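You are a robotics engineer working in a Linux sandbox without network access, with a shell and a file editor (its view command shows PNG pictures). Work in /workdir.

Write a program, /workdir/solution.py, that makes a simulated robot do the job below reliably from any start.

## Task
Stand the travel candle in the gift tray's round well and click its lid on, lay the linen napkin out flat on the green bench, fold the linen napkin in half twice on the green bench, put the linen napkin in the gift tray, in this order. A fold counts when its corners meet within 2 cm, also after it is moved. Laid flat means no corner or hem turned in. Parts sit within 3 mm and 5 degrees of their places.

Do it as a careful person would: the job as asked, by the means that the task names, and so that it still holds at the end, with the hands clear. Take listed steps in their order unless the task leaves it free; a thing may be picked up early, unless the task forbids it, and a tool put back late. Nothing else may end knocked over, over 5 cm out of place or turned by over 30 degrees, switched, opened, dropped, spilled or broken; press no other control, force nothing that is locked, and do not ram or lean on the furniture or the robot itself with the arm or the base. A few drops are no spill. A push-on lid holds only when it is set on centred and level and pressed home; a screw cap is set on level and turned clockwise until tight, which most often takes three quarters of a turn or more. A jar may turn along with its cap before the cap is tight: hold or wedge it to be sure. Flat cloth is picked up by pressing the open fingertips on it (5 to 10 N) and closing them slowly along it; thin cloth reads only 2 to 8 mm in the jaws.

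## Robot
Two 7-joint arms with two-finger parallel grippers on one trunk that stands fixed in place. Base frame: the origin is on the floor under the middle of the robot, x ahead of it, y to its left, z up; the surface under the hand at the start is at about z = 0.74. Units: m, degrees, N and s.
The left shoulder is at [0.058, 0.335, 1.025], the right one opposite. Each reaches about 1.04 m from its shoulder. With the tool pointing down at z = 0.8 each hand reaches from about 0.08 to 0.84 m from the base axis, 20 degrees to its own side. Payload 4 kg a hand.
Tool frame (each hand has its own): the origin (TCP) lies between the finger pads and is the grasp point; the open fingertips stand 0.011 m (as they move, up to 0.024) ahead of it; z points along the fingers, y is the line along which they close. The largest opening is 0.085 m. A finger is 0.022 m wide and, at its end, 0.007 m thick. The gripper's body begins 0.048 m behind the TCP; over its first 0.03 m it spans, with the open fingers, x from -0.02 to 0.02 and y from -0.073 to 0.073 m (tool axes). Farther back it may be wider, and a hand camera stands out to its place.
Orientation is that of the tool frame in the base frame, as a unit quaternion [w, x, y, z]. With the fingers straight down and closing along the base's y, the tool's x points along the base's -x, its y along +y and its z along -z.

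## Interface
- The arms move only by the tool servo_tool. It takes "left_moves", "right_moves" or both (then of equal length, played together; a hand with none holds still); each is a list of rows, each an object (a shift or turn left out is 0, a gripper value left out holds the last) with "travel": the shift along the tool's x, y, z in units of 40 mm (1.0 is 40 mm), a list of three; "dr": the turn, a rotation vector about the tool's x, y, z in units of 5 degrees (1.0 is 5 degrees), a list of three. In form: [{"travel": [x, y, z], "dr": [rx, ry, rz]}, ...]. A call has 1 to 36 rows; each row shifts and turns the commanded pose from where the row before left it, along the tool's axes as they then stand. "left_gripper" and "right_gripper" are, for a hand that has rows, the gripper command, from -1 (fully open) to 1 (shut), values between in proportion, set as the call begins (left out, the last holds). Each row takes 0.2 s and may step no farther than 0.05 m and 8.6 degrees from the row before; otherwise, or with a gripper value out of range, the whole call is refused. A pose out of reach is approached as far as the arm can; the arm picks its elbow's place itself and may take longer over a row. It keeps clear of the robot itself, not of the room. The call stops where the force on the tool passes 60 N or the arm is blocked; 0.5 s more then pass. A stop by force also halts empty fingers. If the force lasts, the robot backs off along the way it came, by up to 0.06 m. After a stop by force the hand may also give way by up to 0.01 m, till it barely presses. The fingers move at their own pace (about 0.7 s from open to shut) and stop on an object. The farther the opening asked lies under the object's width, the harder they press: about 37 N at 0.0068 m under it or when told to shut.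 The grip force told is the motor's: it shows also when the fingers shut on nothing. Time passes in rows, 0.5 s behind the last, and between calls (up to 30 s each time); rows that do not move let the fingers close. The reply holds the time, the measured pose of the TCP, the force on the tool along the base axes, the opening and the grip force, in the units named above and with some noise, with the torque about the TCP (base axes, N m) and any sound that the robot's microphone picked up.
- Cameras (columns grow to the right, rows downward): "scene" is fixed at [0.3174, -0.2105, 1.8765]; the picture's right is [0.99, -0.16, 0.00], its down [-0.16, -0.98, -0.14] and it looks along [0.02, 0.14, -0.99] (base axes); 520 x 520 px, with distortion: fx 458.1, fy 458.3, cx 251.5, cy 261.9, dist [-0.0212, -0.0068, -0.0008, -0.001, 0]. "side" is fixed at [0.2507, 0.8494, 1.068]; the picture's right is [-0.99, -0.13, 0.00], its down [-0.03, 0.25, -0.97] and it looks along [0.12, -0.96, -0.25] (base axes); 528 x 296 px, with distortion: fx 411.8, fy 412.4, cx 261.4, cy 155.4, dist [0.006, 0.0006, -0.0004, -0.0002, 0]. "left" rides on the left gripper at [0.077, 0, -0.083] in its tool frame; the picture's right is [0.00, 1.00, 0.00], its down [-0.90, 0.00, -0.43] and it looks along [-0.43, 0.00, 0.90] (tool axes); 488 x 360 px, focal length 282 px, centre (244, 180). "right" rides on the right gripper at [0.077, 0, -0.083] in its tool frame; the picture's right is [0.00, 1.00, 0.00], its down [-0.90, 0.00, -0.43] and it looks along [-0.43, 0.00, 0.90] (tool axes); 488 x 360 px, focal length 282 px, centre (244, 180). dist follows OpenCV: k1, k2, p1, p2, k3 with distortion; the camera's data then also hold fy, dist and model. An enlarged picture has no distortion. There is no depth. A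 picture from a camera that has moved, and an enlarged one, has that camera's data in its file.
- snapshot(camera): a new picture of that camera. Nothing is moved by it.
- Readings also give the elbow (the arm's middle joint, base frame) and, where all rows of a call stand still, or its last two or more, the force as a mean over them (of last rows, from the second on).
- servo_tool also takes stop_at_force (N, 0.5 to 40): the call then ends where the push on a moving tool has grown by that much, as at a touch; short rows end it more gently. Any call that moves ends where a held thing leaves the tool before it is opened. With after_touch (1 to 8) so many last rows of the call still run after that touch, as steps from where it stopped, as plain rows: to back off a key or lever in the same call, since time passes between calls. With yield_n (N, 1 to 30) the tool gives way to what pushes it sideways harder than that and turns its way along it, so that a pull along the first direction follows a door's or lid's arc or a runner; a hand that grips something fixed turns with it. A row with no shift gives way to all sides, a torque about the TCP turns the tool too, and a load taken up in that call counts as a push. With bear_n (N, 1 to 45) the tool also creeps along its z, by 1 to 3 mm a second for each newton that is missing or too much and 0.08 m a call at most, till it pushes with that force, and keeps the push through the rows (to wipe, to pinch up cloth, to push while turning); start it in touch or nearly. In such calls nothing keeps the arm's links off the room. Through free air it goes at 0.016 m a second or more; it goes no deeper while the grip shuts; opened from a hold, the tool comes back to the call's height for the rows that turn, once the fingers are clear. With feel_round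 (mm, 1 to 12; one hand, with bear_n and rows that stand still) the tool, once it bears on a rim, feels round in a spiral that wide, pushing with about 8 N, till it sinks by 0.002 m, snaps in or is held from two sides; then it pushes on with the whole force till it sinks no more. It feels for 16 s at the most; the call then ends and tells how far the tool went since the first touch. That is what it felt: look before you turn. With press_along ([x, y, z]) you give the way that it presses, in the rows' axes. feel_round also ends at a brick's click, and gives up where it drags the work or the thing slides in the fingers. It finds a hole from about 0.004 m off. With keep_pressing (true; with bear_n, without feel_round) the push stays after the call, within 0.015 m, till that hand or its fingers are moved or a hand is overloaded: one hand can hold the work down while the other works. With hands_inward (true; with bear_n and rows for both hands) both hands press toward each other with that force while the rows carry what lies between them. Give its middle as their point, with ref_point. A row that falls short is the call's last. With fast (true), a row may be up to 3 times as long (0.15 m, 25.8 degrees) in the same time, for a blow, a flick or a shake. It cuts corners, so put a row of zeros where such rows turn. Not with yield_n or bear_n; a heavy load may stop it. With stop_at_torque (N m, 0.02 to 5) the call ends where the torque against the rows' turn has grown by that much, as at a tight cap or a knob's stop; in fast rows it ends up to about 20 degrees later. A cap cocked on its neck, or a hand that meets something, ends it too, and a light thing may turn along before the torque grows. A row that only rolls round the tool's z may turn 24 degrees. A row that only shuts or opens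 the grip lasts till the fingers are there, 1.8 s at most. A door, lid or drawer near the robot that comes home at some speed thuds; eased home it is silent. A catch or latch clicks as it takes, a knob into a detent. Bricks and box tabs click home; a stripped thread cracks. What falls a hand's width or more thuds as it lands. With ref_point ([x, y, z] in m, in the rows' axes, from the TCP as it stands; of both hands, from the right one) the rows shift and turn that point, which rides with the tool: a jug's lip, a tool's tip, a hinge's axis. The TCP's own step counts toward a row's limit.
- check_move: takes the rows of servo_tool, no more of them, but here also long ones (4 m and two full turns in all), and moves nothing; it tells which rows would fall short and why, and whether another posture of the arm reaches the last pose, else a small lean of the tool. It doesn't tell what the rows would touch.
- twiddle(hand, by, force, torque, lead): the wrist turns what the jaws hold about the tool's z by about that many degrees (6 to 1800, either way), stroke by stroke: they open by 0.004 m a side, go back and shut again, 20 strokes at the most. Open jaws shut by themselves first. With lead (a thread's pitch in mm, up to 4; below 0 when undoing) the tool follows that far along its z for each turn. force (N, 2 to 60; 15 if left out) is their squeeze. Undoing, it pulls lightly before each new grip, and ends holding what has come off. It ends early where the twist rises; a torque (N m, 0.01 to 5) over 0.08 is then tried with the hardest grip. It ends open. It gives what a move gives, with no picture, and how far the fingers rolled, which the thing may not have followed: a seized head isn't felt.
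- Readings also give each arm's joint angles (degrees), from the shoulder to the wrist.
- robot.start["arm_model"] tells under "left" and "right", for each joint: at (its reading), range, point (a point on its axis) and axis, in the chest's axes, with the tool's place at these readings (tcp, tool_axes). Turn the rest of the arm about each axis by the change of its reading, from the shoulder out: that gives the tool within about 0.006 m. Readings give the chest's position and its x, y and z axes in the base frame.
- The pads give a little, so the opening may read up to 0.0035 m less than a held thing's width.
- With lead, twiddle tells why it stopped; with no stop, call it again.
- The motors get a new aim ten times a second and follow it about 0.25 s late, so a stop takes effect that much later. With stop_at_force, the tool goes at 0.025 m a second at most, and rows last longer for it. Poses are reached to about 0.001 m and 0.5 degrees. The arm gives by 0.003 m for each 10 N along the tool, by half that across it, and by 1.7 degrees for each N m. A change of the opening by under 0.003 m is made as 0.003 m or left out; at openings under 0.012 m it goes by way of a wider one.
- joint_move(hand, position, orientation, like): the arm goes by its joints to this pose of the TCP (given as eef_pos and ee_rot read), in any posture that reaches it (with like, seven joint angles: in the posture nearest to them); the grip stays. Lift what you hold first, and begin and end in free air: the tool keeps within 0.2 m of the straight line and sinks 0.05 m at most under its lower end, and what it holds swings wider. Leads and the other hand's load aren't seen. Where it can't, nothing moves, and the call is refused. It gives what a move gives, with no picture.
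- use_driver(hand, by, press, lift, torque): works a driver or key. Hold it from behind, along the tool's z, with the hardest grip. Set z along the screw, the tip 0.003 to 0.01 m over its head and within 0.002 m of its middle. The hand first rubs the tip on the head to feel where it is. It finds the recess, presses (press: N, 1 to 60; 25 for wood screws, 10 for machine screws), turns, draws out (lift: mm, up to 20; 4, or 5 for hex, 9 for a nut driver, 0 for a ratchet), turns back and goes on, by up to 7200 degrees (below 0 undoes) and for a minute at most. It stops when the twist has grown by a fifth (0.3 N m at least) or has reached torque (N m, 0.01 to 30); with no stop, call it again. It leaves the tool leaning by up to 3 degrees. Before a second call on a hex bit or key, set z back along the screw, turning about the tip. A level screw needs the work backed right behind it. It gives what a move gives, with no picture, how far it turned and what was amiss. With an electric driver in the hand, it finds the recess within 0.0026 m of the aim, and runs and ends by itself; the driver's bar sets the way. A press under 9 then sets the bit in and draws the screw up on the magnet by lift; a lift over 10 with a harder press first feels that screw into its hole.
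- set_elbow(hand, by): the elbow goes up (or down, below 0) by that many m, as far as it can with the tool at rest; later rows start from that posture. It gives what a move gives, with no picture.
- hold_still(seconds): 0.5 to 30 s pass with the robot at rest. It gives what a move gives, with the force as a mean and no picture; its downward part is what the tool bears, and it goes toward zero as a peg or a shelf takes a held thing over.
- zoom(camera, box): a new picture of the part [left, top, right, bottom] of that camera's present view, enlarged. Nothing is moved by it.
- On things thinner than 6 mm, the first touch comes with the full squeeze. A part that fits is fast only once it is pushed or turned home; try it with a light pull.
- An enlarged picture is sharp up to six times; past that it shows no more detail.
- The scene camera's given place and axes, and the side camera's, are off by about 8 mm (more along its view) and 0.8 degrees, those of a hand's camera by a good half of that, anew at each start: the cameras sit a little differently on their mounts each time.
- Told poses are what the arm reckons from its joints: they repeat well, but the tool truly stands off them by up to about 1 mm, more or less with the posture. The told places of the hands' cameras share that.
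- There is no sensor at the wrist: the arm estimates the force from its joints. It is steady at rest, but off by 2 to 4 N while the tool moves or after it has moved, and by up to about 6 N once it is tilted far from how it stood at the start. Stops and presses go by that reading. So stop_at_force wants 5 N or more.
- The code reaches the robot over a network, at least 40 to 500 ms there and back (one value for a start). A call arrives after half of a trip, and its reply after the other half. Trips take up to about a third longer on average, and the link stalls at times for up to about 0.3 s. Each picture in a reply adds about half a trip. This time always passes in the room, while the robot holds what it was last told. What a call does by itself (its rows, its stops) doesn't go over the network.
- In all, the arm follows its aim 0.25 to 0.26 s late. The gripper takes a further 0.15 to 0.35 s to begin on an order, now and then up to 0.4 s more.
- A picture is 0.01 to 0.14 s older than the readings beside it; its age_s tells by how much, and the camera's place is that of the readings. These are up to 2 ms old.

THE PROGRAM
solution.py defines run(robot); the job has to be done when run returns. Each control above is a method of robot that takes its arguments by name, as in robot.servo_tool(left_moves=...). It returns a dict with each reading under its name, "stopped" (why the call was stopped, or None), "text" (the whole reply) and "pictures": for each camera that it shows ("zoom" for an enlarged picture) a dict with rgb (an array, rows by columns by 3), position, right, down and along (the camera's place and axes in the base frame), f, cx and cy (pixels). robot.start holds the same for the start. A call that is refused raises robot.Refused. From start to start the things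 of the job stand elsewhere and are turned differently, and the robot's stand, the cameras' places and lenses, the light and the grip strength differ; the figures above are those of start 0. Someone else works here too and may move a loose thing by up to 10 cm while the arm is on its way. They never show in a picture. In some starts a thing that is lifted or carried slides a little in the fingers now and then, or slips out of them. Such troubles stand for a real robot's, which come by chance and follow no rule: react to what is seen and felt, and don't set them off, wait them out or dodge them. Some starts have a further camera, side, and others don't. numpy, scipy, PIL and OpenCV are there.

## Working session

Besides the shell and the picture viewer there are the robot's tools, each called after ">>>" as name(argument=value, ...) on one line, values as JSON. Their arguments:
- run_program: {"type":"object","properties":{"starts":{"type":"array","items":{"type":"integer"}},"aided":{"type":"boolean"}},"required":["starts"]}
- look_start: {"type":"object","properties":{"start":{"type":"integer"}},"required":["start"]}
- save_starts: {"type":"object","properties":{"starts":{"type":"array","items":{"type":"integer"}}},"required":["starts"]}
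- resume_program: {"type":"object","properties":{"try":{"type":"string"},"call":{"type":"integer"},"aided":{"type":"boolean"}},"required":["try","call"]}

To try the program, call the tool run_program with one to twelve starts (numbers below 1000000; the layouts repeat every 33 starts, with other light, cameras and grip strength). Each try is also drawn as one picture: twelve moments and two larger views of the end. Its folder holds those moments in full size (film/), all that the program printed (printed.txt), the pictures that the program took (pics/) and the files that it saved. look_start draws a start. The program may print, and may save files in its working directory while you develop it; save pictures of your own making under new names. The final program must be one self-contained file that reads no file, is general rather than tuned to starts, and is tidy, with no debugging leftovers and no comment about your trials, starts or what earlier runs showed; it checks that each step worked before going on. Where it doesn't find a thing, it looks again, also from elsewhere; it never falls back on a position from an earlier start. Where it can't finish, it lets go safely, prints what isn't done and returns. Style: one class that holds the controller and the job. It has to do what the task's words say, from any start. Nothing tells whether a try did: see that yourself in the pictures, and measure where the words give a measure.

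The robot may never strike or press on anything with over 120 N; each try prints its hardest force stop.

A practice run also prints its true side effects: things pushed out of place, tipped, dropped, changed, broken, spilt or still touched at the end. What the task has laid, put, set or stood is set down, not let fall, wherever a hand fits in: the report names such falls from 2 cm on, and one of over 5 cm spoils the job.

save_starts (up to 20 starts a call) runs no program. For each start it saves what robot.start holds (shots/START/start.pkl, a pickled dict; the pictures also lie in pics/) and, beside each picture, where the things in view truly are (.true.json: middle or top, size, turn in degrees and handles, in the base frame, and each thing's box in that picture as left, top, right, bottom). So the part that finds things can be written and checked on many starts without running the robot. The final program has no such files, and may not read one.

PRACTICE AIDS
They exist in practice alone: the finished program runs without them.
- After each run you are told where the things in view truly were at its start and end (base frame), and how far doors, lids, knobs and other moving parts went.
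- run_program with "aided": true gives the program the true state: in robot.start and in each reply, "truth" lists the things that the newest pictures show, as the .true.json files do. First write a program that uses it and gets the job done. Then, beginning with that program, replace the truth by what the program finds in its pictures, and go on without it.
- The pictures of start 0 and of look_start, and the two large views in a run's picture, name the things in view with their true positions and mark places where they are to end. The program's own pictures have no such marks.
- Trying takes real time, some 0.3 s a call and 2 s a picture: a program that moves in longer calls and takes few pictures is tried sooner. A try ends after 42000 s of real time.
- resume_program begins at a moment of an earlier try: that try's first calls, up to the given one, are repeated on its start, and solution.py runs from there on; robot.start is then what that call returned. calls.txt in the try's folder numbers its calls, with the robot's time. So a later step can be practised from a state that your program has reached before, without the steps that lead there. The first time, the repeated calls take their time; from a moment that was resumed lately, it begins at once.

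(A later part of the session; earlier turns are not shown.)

```bash
cd /workdir && cat src/x_cloth11.py; grep -n "def fold_again" -A22 old/e_job_020.py; grep -n "def double" -A28 runs/017_start44/solution.py;  grep -n "def fold_again" -A22 runs/017_start44/solution.py; grep -n "def pinch(" -A22 runs/017_start44/solution.py
```

```text
PATIENCE = 1250
# opening, force, lowest finger corner inside the hem, lean of the hem hand
VARIANTS = [(0.046, 20, 0.006, 12), (0.085, 8, 0.006, 12), (0.046, 35, 0.006, 12), (0.046, 8, 0.006, 12), (0.085, 20, 0.006, 12),
            (0.046, 20, 0.004, 3), (0.058, 20, 0.006, 12), (0.046, 20, 0.006, 22)]


class Trials(GiftPacker):
    count, spent = 0, False

    def corners(self):
        t = self.robot.thing('linen napkin')
        return np.array(t['own_corners']), t['top_z']

    def layout(self):
        c, top = self.corners()
        pairs = c[np.argsort(c[:, 1])].reshape(2, 2, 3)
        ends = pairs.mean(1)[:, :2]
        gaps, span = [length(p[0] - p[1]) for p in pairs], length(ends[1] - ends[0])
        note('LAYOUT', np.round(np.array(gaps) * 1e3).astype(int), 'span %.0f top %.0f' % (span * 1e3, top * 1e3 - 740))
        return ends.mean(0), turned(unit(ends[1] - ends[0]), -90), span, max(gaps), top

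    def stretch(self, hem, out, span, poses):
        side = turned(out, 90)
        at = {h: touching(h, hem + 0.07 * out + SIDE[h] * (span / 2 - 0.04) * side, self.at(h)[3], 0.004) for h in HANDS}
        self.move({h: [shifted(self.at(h), z=max(0, 0.8 - self.at(h)[2])), shifted(p, z=0.04)] for h, p in at.items()}, width=0.04)
        self.move(at, 0.012)
        self.hold(HANDS, 4, bear_n=15)
        self.move({h: shifted(self.at(h), SIDE[h] * (0.016 + (0.334 - span) / 2) * side) for h in HANDS}, 0.008, bear_n=15)
        self.move({h: shifted(self.at(h), z=0.1) for h in HANDS})
        self.look('right')

    def fold_again(self, outline):
        rng = np.random.default_rng(int(self.now['time_s'] * 10))
        if not self.count:
            self.count = 1 + int(rng.integers(8))
        grips, own = None, True
        while self.now['time_s'] < PATIENCE - 60:
            hem, out, span, apart, top = self.layout()
            for _ in range(2):
                if (apart > 0.016 or span < 0.322) and span > 0.22:
                    self.stretch(hem, out, span, grips)
                    hem, out, span, apart, top = self.layout()
            if apart > 0.016 or span < 0.322 or top > 0.775 or abs(heading(out)) > 35:
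                note('SPOILT')
                self.move({h: lifted(h, self.at(h)) for h in HANDS})
                self.napkin = hem + 0.08 * out
                self.laid, self.weights = 0, (2, 5)
                self.fold_once(self.spread_napkin(self.see_napkin())['outline'])
                outline, own = self.see_napkin()['outline'], True
                continue
            opening, force, inset, lean = VARIANTS[self.count % 8]
            aside = rng.uniform(-0.002, 0.002)
            spot, own = hem + aside * turned(out, 90), False
            self.count += 1
            grips = kept_apart(lambda splay: {
                'left': pinching('left', spot + 0.155 * out, heading(out) + 180, opening, (lean + 3 - 2 * splay) * out if lean < 5 else (3 - splay) * out),
                'right': pinching('right', spot + (inset + 0.011 * (lean < 5) * 0.4 + 0.002) * out, heading(out) - 180, opening, (lean if lean < 5 else max(lean, splay)) * out)}, 12)
            note('TRY', opening, force, inset, lean, aside)
            self.move({h: [shifted(self.at(h), z=max(0, 0.82 - self.at(h)[2])), shifted(p, z=0.04)] for h, p in grips.items()}, width=opening) \
                if all(abs(self.at(h)[3] - p[3]) < 30 for h, p in grips.items()) else 0
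            if self.pinch(grips, opening, force):
                self.look('right')
                note('PINCHED')
                down = {h: self.at(h) for h in HANDS}
                now = self.stance(HANDS)
                self.move({h: shifted(p, z=0.045) for h, p in down.items()}, 0.02)
                self.look('right')
                note('LIFTED', *('%.1f/%.0f' % (self.width(h) * 1e3, self.now[h + '_grasp_force']) for h in HANDS))
                if self.count % 3 == 0:
                    self.look('left')
                self.move({h: shifted(p, z=0.014) for h, p in down.items()}, 0.02)
                self.hold(HANDS, width=0.04)
                self.move({h: shifted(p, z=0.07) for h, p in down.items()})
            self.look('right')
            hem, out, span, apart, top = self.layout()
            if span > 0.15:
                self.stretch(hem, out, span, grips)
        self.move({h: lifted(h, self.at(h)) for h in HANDS})
        if not own:
            self.napkin = hem + 0.08 * out
            outline = self.see_napkin()['outline']
        note('TRY final')
        super().fold_again(outline)


def run(robot):
    job = Trials(robot)
    job.repeat = False
    job.calibrate()
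    note('mount', job.mount, 'front', job.front)
    job.locate_tray()
    job.stand_candle()
    job.close_candle()
    robot.parts = False
    note('VARIANT', job.front, 'tray', job.tray, job.tray_axis)
    job.pack_napkin()
328:    def fold_again(self, outline):
329-        """Takes the middles of the crease and of the hems, in a pinch so deep that the lower layer comes along."""
330-        box = frame(outline)
331-        crease, hem = (outline[np.linalg.norm(outline - box[k].mean(0), axis=1).argmin()] for k in ([2, 3], [0, 1]))
332-        out = turned(unit(box[0] + box[3] - box[1] - box[2]), -90)
333-        crease, hem = (box.mean(0) + (end - box.mean(0)) @ out * out for end in (crease, hem))
334-        crease = hem + out * min(length(crease - hem), NAPKIN_SIDE / 2)
335-        self.fold(kept_apart(lambda splay: {
336-            'left': pinching('left', crease - 0.013 * out, heading(out) + 180, PINCH, (3 - splay) * out),
337-            'right': pinching('right', hem + (0.006 + splay / 2000) * out, heading(out) - 180, PINCH, splay * out)}, 12),
338-            PINCH, self.front + 0.05, 25)
339-
340-    def scoop(self, edge, out, yaw):
341-        """One finger holds the folded napkin down while the other pushes its crease up against it."""
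342-        opening = BITE + 0.009
343-        p = pinching('right', edge + (opening / 2 - BITE) * out, yaw, opening, -3.5 * out)
344-        self.go({'right': shifted(p, z=0.04)}, opening)
345-        self.move({'right': shifted(p, z=0.012)}, 0.02)
346-        self.move({'right': shifted(p, z=0.002)}, 0.005)
347-        self.hold(['right'], 7, bear_n=8)
348-        start = self.at('right')
349-        for width in [*np.arange(opening - 0.008, 0.014, -0.007), 0.005]:
350-            xy = start[:2] - (opening - max(width, 0.008)) / 2 * out
1147:    def fold_again(self, outline):
1148-        """Pinches both layers at the middles of the crease and of the hems, and folds."""
1149-        box = frame(outline)
1150-        crease, hem = (outline[np.linalg.norm(outline - box[k].mean(0), axis=1).argmin()] for k in ([2, 3], [0, 1]))
1151-        out = turned(unit(box[0] + box[3] - box[1] - box[2]), -90)
1152-        crease, hem = (box.mean(0) + (end - box.mean(0)) @ out * out for end in (crease, hem))
1153-        crease = hem + out * min(length(crease - hem), 0.169)
1154-        (crease_in, crease_lean), (hem_in, hem_lean), force = self.double
1155-        grips = {'left': pinching('left', crease - crease_in * out, heading(out) + 180, PINCH, -crease_lean * out),
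1156-                 'right': pinching('right', hem + hem_in * out, heading(out) - 180, PINCH, hem_lean * out)}
1157-        if self.pinch(grips, force=force):
1158-            self.lay_over_edge(0.007)
1159-
1160-    def scoop(self, edge, out, yaw):
1161-        """One finger holds the folded napkin down while the other pushes its crease up against it."""
1162-        opening = BITE + 0.009
1163-        p = pinching('right', edge + (opening / 2 - BITE) * out, yaw, opening, -3.5 * out)
1164-        self.go({'right': shifted(p, z=0.04)}, opening)
1165-        self.move({'right': shifted(p, z=0.012)}, 0.02)
1166-        self.move({'right': shifted(p, z=0.002)}, 0.005)
1167-        self.hold(['right'], 7, bear_n=8)
1168-        start = self.at('right')
1169-        for width in [*np.arange(opening - 0.008, 0.014, -0.007), 0]:
895:    def pinch(self, grips, opening=PINCH, force=8):
896-        """Pinches up the cloth from each hand's pose, and tells whether every hand has it; else lets it go."""
897-        if self.try_go({hand: shifted(p, z=0.04) for hand, p in grips.items()}, opening):
898-            self.move({hand: shifted(p, z=0.006) for hand, p in grips.items()}, 0.02)
899-            self.move(grips, 0.006)
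900-            self.hold(grips, 6, bear_n=force)
901-            self.hold(grips, 2, bear_n=force, width=0)
902-            self.hold(grips)
903-            note('W', *(self.width(h) for h in grips))
904-            if all(self.has_cloth(hand) for hand in grips):
905-                return True
906-        note('EMPTY')
907-        self.release(grips, opening)
908-        return False
909-
910-    def release(self, hands, opening=PINCH):
911-        self.hold(hands, width=opening)
912-        self.move({hand: lifted(hand, self.at(hand)) for hand in hands})
913-
914-    def stroke(self, shifts, **options):
915-        """Shifts the hands over the bench while their fingertips press on it."""
916-        self.move({hand: shifted(self.at(hand), xy) for hand, xy in shifts.items()}, 0.006, rows=4, bear_n=6, **options)
917-
```

```bash
cd /workdir && python an17.py 020 2>&1 | head -120; grep -n "self.double" runs/017_start44/solution.py; for r in runs/017_* runs/018_* runs/019_* runs/020_*; do echo "== $r"; grep -h -E "VARIANT|DOUBLE|double" $r/log.txt | head -2 | cut -c1-150; done 2>/dev/null | head -100
```

```text
72 274 k1 0.046 20 0.004 3 | 173 167 160 165 | 147 141 144 138 | 151 145 132 126 |  6 10  6  9 2.1/26
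75 467 k1 0.046 20 0.004 3 | 168 171 167 161 | 147 149 155 146 | 145 143 153 143 |  2 10  3 12 2.1/44
79 438 k1 0.046 20 0.004 3 | 170 169 165 165 | 148 147 150 150 | 146 145 137 137 |  1  1  1  1 3.7/26
93 271 k3 0.046 20 0.004 3 | 169 177 164 151 | 145 150 147 127 | 140 145 134 108 |  5 20  5 26 3.3/22
66 516 k4 0.046 20 0.004 3 | 168 169 161 165 | 148 145 150 149 | 142 138 139 138 |  4  8  4  8 2.3/29
76 395 k5 0.046 20 0.004 3 | 160 170 167 154 | 140 148 154 142 | 140 141 151 136 | 11 15  4 17 2.0/26
77 357 k7 0.046 20 0.004 3 | 170 170 159 161 | 146 145 146 143 | 147 145 136 133 |  4  4  4  3 2.4/27
93 554 k7 0.046 20 0.004 3 | 166 172 166 156 | 142 149 150 140 | 141 144 150 137 |  7 10  3 13 1.9/22
75 277 k0 0.046 20 0.006 12 | 173 172 161 163 | 148 147 143 142 | 146 146 139 138 |  3  1  3  1 2.1/44
76 284 k0 0.046 20 0.006 12 | 171 167 166 168 | 160 151 161 146 | 158 144 160 142 |  9 21 15 26 2.0/14
82 459 k0 0.046 20 0.006 12 | 169 176 165 159 | 146 151 148 133 | 142 147 138 126 |  5 17  5 13 3.2/10
87 452 k0 0.046 20 0.006 12 | 174 169 162 165 | 143 139 144 136 | 147 143 135 120 |  5 11  5 18 2.3/21
79 237 k1 0.046 20 0.006 12 | 173 172 160 160 | 150 140 145 144 | 147 125 140 138 | 10  3 23  3 5.5/4
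66 312 k2 0.046 20 0.006 12 | 167 173 160 161 | 144 150 146 128 | 138 143 137 114 |  6 18  5 23 3.1/26
77 254 k2 0.046 20 0.006 12 | 172 170 159 162 | 138 135 146 147 | 144 140 135 137 |  5  5  6  4 2.7/27
93 451 k2 0.046 20 0.006 12 | 163 171 166 159 | 143 150 148 125 | 140 144 138 109 |  7 23  4 28 3.3/22
72 334 k4 0.046 20 0.006 12 | 168 172 162 158 | 148 145 149 124 | 145 142 139 111 |  4 29  3 33 2.3/11
75 525 k4 0.046 20 0.006 12 | 168 177 164 152 | 142 149 148 133 | 143 147 134 115 |  8 14  4 20 3.2/12
79 496 k4 0.046 20 0.006 12 | 173 172 162 160 | 146 146 147 144 | 142 140 136 132 |  1  3  3  4 2.8/26
77 418 k10 0.046 20 0.006 12 | 172 173 158 159 | 144 145 148 142 | 146 146 138 132 |  5  6  5  6 2.7/26
79 216 k0 0.046 20 0.006 22 | 168 170 168 164 | 143 146 148 146 | 144 143 140 137 |  4  3  1  4 3.2/27
66 291 k1 0.046 20 0.006 22 | 162 167 171 164 | 141 147 148 128 | 135 139 141 120 |  6 21  4 21 3.1/21
77 235 k1 0.046 20 0.006 22 | 169 161 161 171 | 141 139 139 150 | 142 137 137 142 |  5 13  6  5 2.7/27
82 245 k1 0.046 20 0.006 22 | 167 171 164 158 | 139 144 149 129 | 140 144 146 125 |  5 23  4 24 2.0/26
87 287 k1 0.046 20 0.006 22 | 173 170 161 160 | 146 127 146 146 | 146 125 135 134 | 27  1 27  2 4.0/15
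93 430 k1 0.046 20 0.006 22 | 163 167 166 164 | 141 144 148 130 | 134 137 140 117 |  3 18  3 22 3.7/22
72 315 k3 0.046 20 0.006 22 | 173 171 157 158 | 144 142 142 139 | 147 144 138 134 |  3  5  3  5 4.4/7
75 506 k3 0.046 20 0.006 22 | 174 181 162 147 | 144 150 148 131 | 146 151 130 111 |  6 17  5 19 3.2/12
79 477 k3 0.046 20 0.006 22 | 173 174 157 155 | 149 149 144 142 | 155 150 140 138 |  1  2  6  2 2.1/27
66 557 k6 0.046 20 0.006 22 | 170 165 159 167 | 160 146 150 150 | 160 143 152 143 | 15  4 18 10 2.0/17
76 434 k7 0.046 20 0.006 22 | 170 177 164 153 | 145 150 149 121 | 142 144 135 106 |  5 32  2 32 3.2/26
77 399 k9 0.046 20 0.006 22 | 168 167 159 167 | 144 137 145 150 | 145 138 137 139 |  7 12  8  6 2.7/27
79 281 k3 0.046 35 0.006 12 | 182 173 150 155 | 153 143 141 147 | 157 148 135 138 | 11  6 10  3 1.6/27
71 447 k0 0.046 8 0.006 12 | 171 170 166 165 | 142 143 147 129 | 136 136 131 111 |  1 20  1 25 2.8/44
93 230 k1 0.046 8 0.006 12 | 166 170 166 162 | 144 145 166 147 | 137 137 156 135 |  3 19  3 22 1.9/22
66 474 k2 0.046 8 0.006 12 | 161 168 162 160 | 147 151 147 145 | 133 136 135 133 |  4  7  3  7 3.9/21
75 335 k3 0.046 8 0.006 12 | 158 172 168 155 | 142 149 153 129 | 131 138 134 110 |  7 27  7 26 3.6/11
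76 353 k3 0.046 8 0.006 12 | 165 168 164 162 | 146 147 150 148 | 138 139 137 135 |  1  2  2  2 2.8/12
82 524 k3 0.046 8 0.006 12 | 163 176 170 159 | 143 155 152 138 | 136 145 144 127 | 12 15  9 17 13.2/20
87 516 k3 0.046 8 0.006 12 | 166 168 167 163 | 145 147 156 150 | 144 141 147 135 |  2  7  5 13 2.0/14
79 300 k4 0.046 8 0.006 12 | 170 166 161 165 | 149 126 146 147 | 137 115 133 133 | 26  3 25  3 3.7/27
77 315 k5 0.046 8 0.006 12 | 167 167 161 167 | 149 145 148 152 | 135 132 132 135 |  4  6  4  6 2.7/12
93 512 k5 0.046 8 0.006 12 | 162 169 171 163 | 144 144 157 147 | 138 138 153 135 |  1 10  1 18 2.2/8
77 479 k13 0.046 8 0.006 12 | 165 170 166 162 | 144 149 148  98 | 135 138 134  83 |  6 56  5 56 3.2/27
66 270 k0 0.058 20 0.006 12 | 172 173 162 163 | 145 146 145 130 | 140 141 135 118 |  2 15  2 17 3.1/28
77 214 k0 0.058 20 0.006 12 | 174 172 160 163 | 141 127 142 145 | 142 128 132 135 | 14  3 15  3 2.7/27
82 219 k0 0.058 20 0.006 12 | 170 171 164 164 | 145 146 144 139 | 148 138 145 125 |  1  5 13 24 2.4/3
93 409 k0 0.058 20 0.006 12 | 170 176 164 158 | 142 145 143 138 | 148 151 137 128 |  3  5  3  9 12.9/14
72 294 k2 0.058 20 0.006 12 | 173 173 159 157 | 140 138 128 128 | 143 140 120 120 |  3  4  4  4 2.8/27
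75 486 k2 0.058 20 0.006 12 | 172 172 164 160 | 145 144 147 133 | 145 145 135 118 |  2 15  1 17 3.6/7
79 457 k2 0.058 20 0.006 12 | 171 170 162 163 | 140 138 144 143 | 133 126 137 135 |  2  1  7  2 3.2/27
66 537 k5 0.058 20 0.006 12 | 173 169 160 164 | 139 133 141 135 | 136 130 125 121 |  6  6  6  4 2.7/28
76 414 k6 0.058 20 0.006 12 | 166 172 166 155 | 137 143 143 132 | 143 148 140 123 |  8 12  7 18 11.6/26
93 573 k8 0.058 20 0.006 12 | 166 170 162 158 | 138 140 146 131 | 129 131 124 105 |  2 15  1 18 3.3/22
66 433 k0 0.085 8 0.006 12 | 166 174 167 161 | 131 136 138 129 | 113 116 125 116 |  4 11  4 11 3.1/29
72 536 k0 0.085 8 0.006 12 | 171 166 165 167 | 136 131 132 133 | 128 122 114 115 |  9  2  8  2 2.8/25
75 298 k1 0.085 8 0.006 12 | 165 166 161 167 | 127 128 124 111 | 121 120 108  97 |  3 13  4 13 3.6/7
76 314 k1 0.085 8 0.006 12 | 166 168 169 163 | 132 132 133 126 | 119 120 117 110 |  2 13  2 13 3.2/26
82 483 k1 0.085 8 0.006 12 | 164 173 168 162 | 127 128 130 120 | 119 121 116  96 |  6 12  6 19 3.2/26
87 475 k1 0.085 8 0.006 12 | 168 173 167 157 | 133 136 129 120 | 120 121 104  94 |  3 12  3 11 3.2/21
79 259 k2 0.085 8 0.006 12 | 172 160 164 169 | 130 119 129 135 | 112  98 119 120 | 12  6 14  4 3.2/26
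77 274 k3 0.085 8 0.006 12 | 168 166 163 165 | 129 128 126 125 | 120 118 114 112 |  5  1  5  2 4.1/21
93 473 k3 0.085 8 0.006 12 | 161 169 170 155 | 124 128 134 116 | 119 123 116  95 |  4 17  4 20 7.0/8
75 544 k5 0.085 8 0.006 12 | 167 174 167 153 | 130 136 132 121 | 124 131 120 106 |  8 13  8 14 12.0/32
79 517 k5 0.085 8 0.006 12 | 167 169 163 159 | 126 126 128 120 | 120 119 117 102 |  1  9  1 16 3.2/27
77 439 k11 0.085 8 0.006 12 | 168 171 161 160 | 128 131 130 116 | 119 121 106  86 |  4 16  4 20 3.6/26
1154:        (crease_in, crease_lean), (hem_in, hem_lean), force = self.double
== runs/017_start33
    VARIANT 8 0.258 tray [0.4495, -0.4364] [-1.0, -0.0]
== runs/017_start34
    VARIANT 8 0.458 tray [0.6497, -0.3356] [-1.0, -0.0]
== runs/017_start35
    VARIANT 8 0.208 tray [0.4001, -0.4859] [-1.0, -0.0]
== runs/017_start36
    VARIANT 8 0.308 tray [0.4985, -0.3841] [-1.0, -0.0]
== runs/017_start37
    VARIANT 8 0.206 tray [0.3988, -0.4364] [-1.0, -0.0]
== runs/017_start38
    VARIANT 8 0.358 tray [0.5486, -0.3346] [-1.0, -0.0]
== runs/017_start39
    VARIANT 8 0.308 tray [0.4991, -0.3844] [-1.0, -0.0]
== runs/017_start40
    VARIANT 8 0.408 tray [0.5995, -0.284] [-1.0, -0.0]
== runs/017_start41
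    VARIANT 8 0.258 tray [0.4493, -0.3362] [-1.0, -0.0]
== runs/017_start42
    VARIANT 8 0.308 tray [0.4983, -0.385] [-1.0, -0.0]
== runs/017_start44
    VARIANT 8 0.308 tray [0.4996, -0.4336] [-1.0, -0.0]
== runs/017_start46
    VARIANT 8 0.256 tray [0.4485, -0.4379] [-1.0, -0.0]
== runs/018_start0
    VARIANT 4 0.258 tray [0.4485, -0.436] [-1.0, -0.0]
== runs/018_start10
    VARIANT 0 0.356 tray [0.5495, -0.534] [-1.0, -0.0]
== runs/018_start11
    VARIANT 1 0.308 tray [0.4996, -0.4348] [-1.0, -0.0]
== runs/018_start12
    VARIANT 3 0.208 tray [0.398, -0.385] [-1.0, -0.0]
== runs/018_start13
    VARIANT 5 0.258 tray [0.4495, -0.4354] [-1.0, -0.0]
== runs/018_start2
    VARIANT 7 0.208 tray [0.3985, -0.4864] [-1.0, -0.0]
== runs/018_start3
    VARIANT 5 0.308 tray [0.5012, -0.3864] [-1.0, -0.0]
== runs/018_start4
    VARIANT 4 0.208 tray [0.3991, -0.4362] [-1.0, -0.0]
== runs/018_start5
    VARIANT 7 0.356 tray [0.5485, -0.3352] [-1.0, -0.0]
== runs/018_start6
    VARIANT 6 0.306 tray [0.4969, -0.3879] [-1.0, -0.0]
== runs/018_start8
    VARIANT 1 0.258 tray [0.4498, -0.3372] [-1.0, -0.0]
== runs/018_start9
    VARIANT 5 0.308 tray [0.4979, -0.3851] [-1.0, -0.0]
== runs/019_start1
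    VARIANT 0.458 tray [0.6486, -0.3349] [-1.0, -0.0]
== runs/019_start14
    VARIANT 0.408 tray [0.5996, -0.3845] [-1.0, -0.0]
== runs/019_start15
    VARIANT 0.258 tray [0.4467, -0.537] [-1.0, -0.0]
== runs/019_start19
    VARIANT 0.358 tray [0.5499, -0.4374] [-1.0, -0.0]
== runs/019_start2
    VARIANT 0.208 tray [0.3987, -0.4873] [-1.0, -0.0]
== runs/019_start20
    VARIANT 0.258 tray [0.4487, -0.4841] [-1.0, -0.0]
== runs/019_start22
    VARIANT 0.358 tray [0.5483, -0.3354] [-1.0, -0.0]
== runs/019_start25
    VARIANT 0.258 tray [0.4492, -0.4364] [-1.0, -0.0]
== runs/019_start26
    VARIANT 0.308 tray [0.5003, -0.1844] [-1.0, -0.0]
== runs/019_start29
    VARIANT 0.306 tray [0.4989, -0.4874] [-1.0, -0.0]
== runs/019_start31
    VARIANT 0.206 tray [0.3957, -0.3868] [-1.0, -0.0]
== runs/019_start7
    VARIANT 0.408 tray [0.5977, -0.284] [-1.0, -0.0]
== runs/020_start66
    VARIANT 0.258 tray [0.4479, -0.4364] [-1.0, -0.0]
== runs/020_start69
    VARIANT 0.308 tray [0.4996, -0.3865] [-1.0, -0.0]
== runs/020_start71
    VARIANT 0.358 tray [0.5491, -0.334] [-1.0, -0.0]
== runs/020_start72
    VARIANT 0.308 tray [0.4989, -0.3844] [-1.0, -0.0]
== runs/020_start74
    VARIANT 0.258 tray [0.4513, -0.3363] [-1.0, -0.0]
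== runs/020_start75
    VARIANT 0.308 tray [0.4981, -0.384] [-1.0, -0.0]
== runs/020_start76
    VARIANT 0.356 tray [0.5476, -0.5363] [-1.0, -0.0]
== runs/020_start77
    VARIANT 0.308 tray [0.5005, -0.4355] [-1.0, -0.0]
== runs/020_start79
    VARIANT 0.258 tray [0.4489, -0.435] [-1.0, -0.0]
== runs/020_start82
    VARIANT 0.408 tray [0.5999, -0.484] [-1.0, -0.0]
== runs/020_start87
    VARIANT 0.358 tray [0.5485, -0.4351] [-1.0, -0.0]
== runs/020_start93
    VARIANT 0.308 tray [0.4981, -0.3847] [-1.0, -0.0]
```

```bash
cd /workdir && cat an21.py; sed -n 1,70p src/dev.py; grep -n "FOLD2" -B3 -A14 runs/021_start32/log.txt | cut -c1-420 | head -40
```

```text
# offsets of the corners after fold 2, by layer: outer-left (top), inner-left, inner-right, outer-right (bottom)
import re,glob,sys,numpy as np,ast
for f in sorted(sum([glob.glob(f'runs/{a}*/log.txt') for a in sys.argv[1:]],[])):
    last=flat=one=None
    for l in open(f):
        m=re.search(r'nap (\[\[.*?\]\]) open',l)
        if m: last=np.array(ast.literal_eval(m[1])); n=l.split()[0]
        if l.startswith('    FLAT'): flat=last
        m=re.match(r'\s+(STATE|TRAY) \[(\d+), (\d+)\] (h\d+) \S+ (\S+) (top\d+)',l)
        if m and flat is not None:
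            near=np.argsort(flat[:,0])[:2]; far=np.argsort(flat[:,0])[2:]
            near=near[np.argsort(-flat[near,1])]; far=far[np.argsort(-flat[far,1])]
            o=[near[0],far[0],far[1],near[1]]
            if int(m[2])<190 and 320<int(m[3])<350: one=last[o]
            sp=max(np.linalg.norm(a-b) for a in last for b in last)
            if sp<0.07 and one is not None:
                d=np.round((last[o]-[*last[:,:2].mean(0),.74])*1e3).astype(int)
                if m[1]=='TRAY': d=d[:,[1,0,2]]*[-1,1,1]
                e=np.round(np.array([one[0]-one[1],one[3]-one[2]])*1e3).astype(int)[:,:2].ravel()
                print(f[5:16],n,m[1][0],m[2],m[3],m[4].ljust(3),' '.join('%3d,%3d,%2d |'%tuple(v) for v in d),round(sp*1e3),e)


# ---------------------------------------------------------------- development wrapper
import pickle as _pickle, time as _time, traceback as _tb, builtins as _bi


class _Logged:
    def __init__(self, robot):
        self._r, self.start, self.Refused, self.n = robot, robot.start, robot.Refused, 0
        self.log = open('log.txt', 'w', buffering=1)
        self.dump = open('calls.pkl', 'wb')
        self.truth = robot.start.get('truth')
        self._save('start', {}, robot.start)

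    def _save(self, name, kw, r):
        r = dict(r)
        r['pictures'] = {c: dict(p, rgb=cv2.imencode('.png', p['rgb'])[1]) for c, p in r.get('pictures', {}).items()}
        _pickle.dump((name, kw, r), self.dump); self.dump.flush()

    def __getattr__(self, name):
        def call(**kw):
            t = _time.time()
            r = getattr(self._r, name)(**kw)
            self.n += 1
            self._save(name, kw, r)
            if r.get('truth') and r.get('pictures'): self.truth = r['truth']
            args = {k: (len(v) if k.endswith('moves') else np.round(v, 3).tolist() if not isinstance(v, (str, bool)) else v) for k, v in kw.items()}
            s = f'#{self.n} {name} {args} real {_time.time() - t:.0f}'
            if 'time_s' in r:
                s += f" t={r['time_s']}"
                for h in ('left', 'right'):
                    if h + '_moves' in kw or kw.get('hand') == h:
                        s += f" | {h[0]} {r[h + '_eef_pos']} F{r[h + '_wrist_force']} w{r[h + '_width']} g{r[h + '_grasp_force']}"
                extra = [l for l in r['text'].split('\n') if not l.startswith(('time_s', 'left_', 'right_', 'chest', 'left joints', 'right joints'))]
                if extra: s += ' || ' + ' / '.join(extra)
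            elif name == 'check_move':
                s += ' ' + r['text']
            elif r.get('truth'):
                for o in r['truth']:
                    if o['name'] == 'linen napkin': s += f" nap {o['own_corners']} open {o['lies_open']} top {o['top_z']}"
                    elif o['name'].startswith('travel') and getattr(self, 'parts', True): s += f" {o['name'][-3:]} {o['centre']} tilt {o['tilt']}"
            self.log.write(s + '\n')
            return r
        return call

    def thing(self, name):
        for o in self.truth or []:
            if o['name'] == name: return o


_LOG = []


def note(*a):
    s = ' '.join(str(np.round(x, 4).tolist()) if isinstance(x, (np.ndarray, np.floating, float)) else str(x) for x in a)
    if _LOG: _LOG[0].write('    ' + s + '\n')
    else: _bi.print('    ' + s)


_run = run


def run(robot):
    r = _Logged(robot)
    _LOG[:] = [r.log]
    try:
        _run(r)
    except Exception:
        note(_tb.format_exc())
        print(_tb.format_exc()[-400:])
235-#205 snapshot {'camera': 'right'} real 1 nap [[0.392, -0.152, 0.741], [0.39, 0.185, 0.745], [0.389, 0.189, 0.747], [0.391, -0.149, 0.741]] open 0.51 top 0.747
236-    SEE
237-    STATE [171, 341] h8 a0.056 0.51 top7 [3, 5]
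238:    FOLD2 20
239-#206 joint_move {'hand': 'left', 'position': [0.536, 0.021, 0.89], 'orientation': [0.001, 0.988, 0.008, -0.156], 'like': [13.243, 35.0, -30.0, 85.0, 20.0, 65.0, -34.182]} real 8 t=448.1 | l [0.5371, 0.0214, 0.8893] F[0.6, 0.4, -0.6] w0.0853 g0.0
240-#207 joint_move {'hand': 'right', 'position': [0.404, 0.019, 0.89], 'orientation': [-0.0, 1.0, 0.008, 0.026], 'like': [25.654, 35.0, -30.0, 85.0, 20.0, 65.0, -44.715]} real 6 t=452.1 | r [0.4044, 0.0189, 0.8894] F[1.4, -1.3, 0.7] w0.0853 g0.0
241-#208 servo_tool {'left_moves': 2, 'right_moves': 2, 'left_gripper': -0.082, 'right_gripper': -0.082} real 3 t=453.9 | l [0.5355, 0.0219, 0.81] F[0.8, 0.5, -1.7] w0.0464 g0.1 | r [0.4045, 0.0195, 0.8077] F[-0.5, 2.0, 0.4] w0.0464 g0.0
242-#209 servo_tool {'left_moves': 2, 'right_moves': 2} real 2 t=455.0 | l [0.5362, 0.0207, 0.7747] F[-0.1, 0.7, -1.5] w0.0464 g0.1 | r [0.4045, 0.0201, 0.7737] F[-0.2, -0.4, 1.1] w0.0464 g0.0
243-#210 servo_tool {'left_moves': 2, 'right_moves': 2} real 3 t=456.1 | l [0.5372, 0.0218, 0.7699] F[0.6, 1.7, -0.2] w0.0464 g0.0 | r [0.4046, 0.0189, 0.7673] F[-1.3, -0.2, 1.0] w0.0464 g0.1
244-#211 servo_tool {'left_moves': 6, 'right_moves': 6, 'bear_n': 20} real 11 t=458.0 | l [0.5348, 0.0214, 0.7644] F[0.8, 2.9, 21.5] w0.0472 g3.9 | r [0.4053, 0.0199, 0.7629] F[-2.2, -1.3, 20.7] w0.0475 g4.7
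245-#212 servo_tool {'left_moves': 2, 'right_moves': 2, 'bear_n': 20, 'left_gripper': 0.882, 'right_gripper': 0.882} real 23 t=460.7 | l [0.5352, 0.0216, 0.7667] F[-0.1, 4.3, 19.4] w0.0047 g6.5 | r [0.4081, 0.0216, 0.7658] F[0.7, -2.0, 19.1] w0.0047 g10.3
246-#213 servo_tool {'left_moves': 1, 'right_moves': 1, 'left_gripper': 1.0, 'right_gripper': 1.0} real 50 t=466.4 | l [0.5352, 0.0216, 0.7667] F[0.1, 4.5, 18.8] w0.0047 g6.4 | r [0.4081, 0.0216, 0.7658] F[0.6, -1.9, 19.0] w0.0047 g9.9
247-#214 servo_tool {'left_moves': 1, 'left_gripper': 0.819} real 58 t=473.0 | l [0.5347, 0.0209, 0.7679] F[0.8, 0.4, -1.1] w0.0068 g0.0
248-#215 servo_tool {'left_moves': 1, 'left_gripper': 1.0} real 10 t=474.3 | l [0.5353, 0.0214, 0.7679] F[0.6, 0.6, -1.7] w0.0025 g37.6
249-    W 2.5/38 4.7/10
250-#216 snapshot {'camera': 'right'} real 2 nap [[0.386, -0.125, 0.741], [0.386, 0.168, 0.745], [0.382, 0.166, 0.746], [0.386, -0.12, 0.742]] open 0.44 top 0.766
251-#217 servo_tool {'left_moves': 8, 'right_moves': 8} real 22 t=477.1 | l [0.488, 0.022, 0.9316] F[0.6, -0.1, -0.8] w0.0025 g37.7 | r [0.3654, 0.02, 0.9356] F[0.8, -0.2, -1.3] w0.0022 g43.3
252-#218 servo_tool {'left_moves': 16, 'right_moves': 16} real 34 t=481.2 | l [0.194, 0.0814, 0.949] F[0.8, 1.0, -2.4] w0.0025 g37.4 | r [0.194, -0.0405, 0.9489] F[-1.0, -0.8, -0.5] w0.0022 g42.8
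--
403-#342 snapshot {'camera': 'right'} real 1 nap [[0.392, -0.15, 0.741], [0.397, -0.142, 0.755], [0.39, 0.186, 0.742], [0.39, 0.187, 0.741]] open 0.5 top 0.755
404-    SEE
405-    STATE [174, 336] h9 a0.056 0.5 top15 [17, 1]
406:    FOLD2 20
407-#343 joint_move {'hand': 'left', 'position': [0.538, 0.02, 0.89], 'orientation': [0.001, 0.988, 0.005, -0.156], 'like': [13.241, 35.0, -30.0, 85.0, 20.0, 65.0, -33.85]} real 11 t=790.7 | l [0.538, 0.0204, 0.8898] F[0.1, 1.0, -0.9] w0.0853 g0.1
408-#344 joint_move {'hand': 'right', 'position': [0.403, 0.019, 0.89], 'orientation': [-0.0, 1.0, 0.005, 0.026], 'like': [25.706, 35.0, -30.0, 85.0, 20.0, 65.0, -45.097]} real 11 t=794.6 | r [0.4034, 0.019, 0.8895] F[1.0, -0.7, 1.5] w0.0853 g0.1
409-#345 servo_tool {'left_moves': 2, 'right_moves': 2, 'left_gripper': -0.082, 'right_gripper': -0.082} real 5 t=796.2 | l [0.5376, 0.0205, 0.8088] F[0.2, 1.3, -1.2] w0.0464 g0.1 | r [0.4036, 0.019, 0.8076] F[-0.4, 0.4, -0.1] w0.0464 g0.1
410-#346 servo_tool {'left_moves': 2, 'right_moves': 2} real 3 t=797.3 | l [0.5384, 0.0206, 0.775] F[1.2, 0.7, -1.4] w0.0464 g0.0 | r [0.4033, 0.0182, 0.7733] F[-1.4, 0.4, 0.6] w0.0464 g0.0
411-#347 servo_tool {'left_moves': 1, 'right_moves': 1} real 4 t=798.2 | l [0.538, 0.0205, 0.769] F[0.9, 1.3, -0.4] w0.0464 g0.1 | r [0.4038, 0.0204, 0.7672] F[-0.2, -0.6, 0.3] w0.0464 g0.2
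412-#348 servo_tool {'left_moves': 6, 'right_moves': 6, 'bear_n': 20} real 18 t=800.1 | l [0.536, 0.0192, 0.7646] F[1.9, 2.9, 20.8] w0.0475 g4.5 | r [0.4047, 0.0213, 0.7628] F[-1.7, -2.5, 20.3] w0.0472 g4.3
413-#349 servo_tool {'left_moves': 2, 'right_moves': 2, 'bear_n': 20, 'left_gripper': 0.882, 'right_gripper': 0.882} real 37 t=802.6 | l [0.5363, 0.0216, 0.7673] F[0.2, 6.8, 20.3] w0.005 g2.7 | r [0.407, 0.0216, 0.7655] F[0.2, -2.0, 20.9] w0.0047 g10.9
414-#350 servo_tool {'left_moves': 1, 'right_moves': 1, 'left_gripper': 1.0, 'right_gripper': 1.0} real 145 t=808.3 | l [0.536, 0.0198, 0.7671] F[0.4, 4.4, 19.9] w0.0022 g42.8 | r [0.4071, 0.0216, 0.7655] F[0.4, -1.9, 20.9] w0.0047 g11.6
415-    W 2.2/43 4.7/12
416-#351 snapshot {'camera': 'right'} real 5 nap [[0.399, -0.132, 0.741], [0.404, -0.12, 0.755], [0.39, 0.162, 0.741], [0.401, 0.179, 0.741]] open 0.45 top 0.761
417-#352 servo_tool {'left_moves': 8, 'right_moves': 8} real 53 t=810.9 | l [0.4891, 0.0193, 0.9328] F[0.6, 0.7, -0.6] w0.0014 g43.1 | r [0.3634, 0.0218, 0.9347] F[0.7, 2.1, -0.8] w0.0022 g42.9
418-#353 servo_tool {'left_moves': 16, 'right_moves': 16} real 82 t=814.8 | l [0.193, 0.0828, 0.9486] F[0.6, 1.1, -2.5] w0.0014 g42.7 | r [0.1936, -0.0423, 0.9497] F[0.2, -0.6, -0.2] w0.0022 g42.7
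419-#354 servo_tool {'left_moves': 20, 'right_moves': 20} real 107 t=819.5 | l [0.4556, 0.0824, 0.7701] F[1.4, -0.5, 1.2] w0.0014 g42.7 | r [0.4555, -0.043, 0.7697] F[0.5, -0.1, 1.4] w0.0022 g42.8
420-#355 servo_tool {'left_moves': 5, 'right_moves': 5, 'left_gripper': 0.176, 'right_gripper': 0.176} real 32 t=821.4 | l [0.4855, 0.0832, 0.7702] F[1.4, -0.2, 1.0] w0.0356 g0.1 | r [0.4854, -0.0424, 0.7702] F[1.2, 1.0, 0.3] w0.0349 g0.0
--
779-#645 snapshot {'camera': 'right'} real 1 nap [[0.387, 0.187, 0.745], [0.402, -0.15, 0.746], [0.398, -0.151, 0.747], [0.387, 0.182, 0.741]] open 0.5 top 0.754
780-    SEE
```

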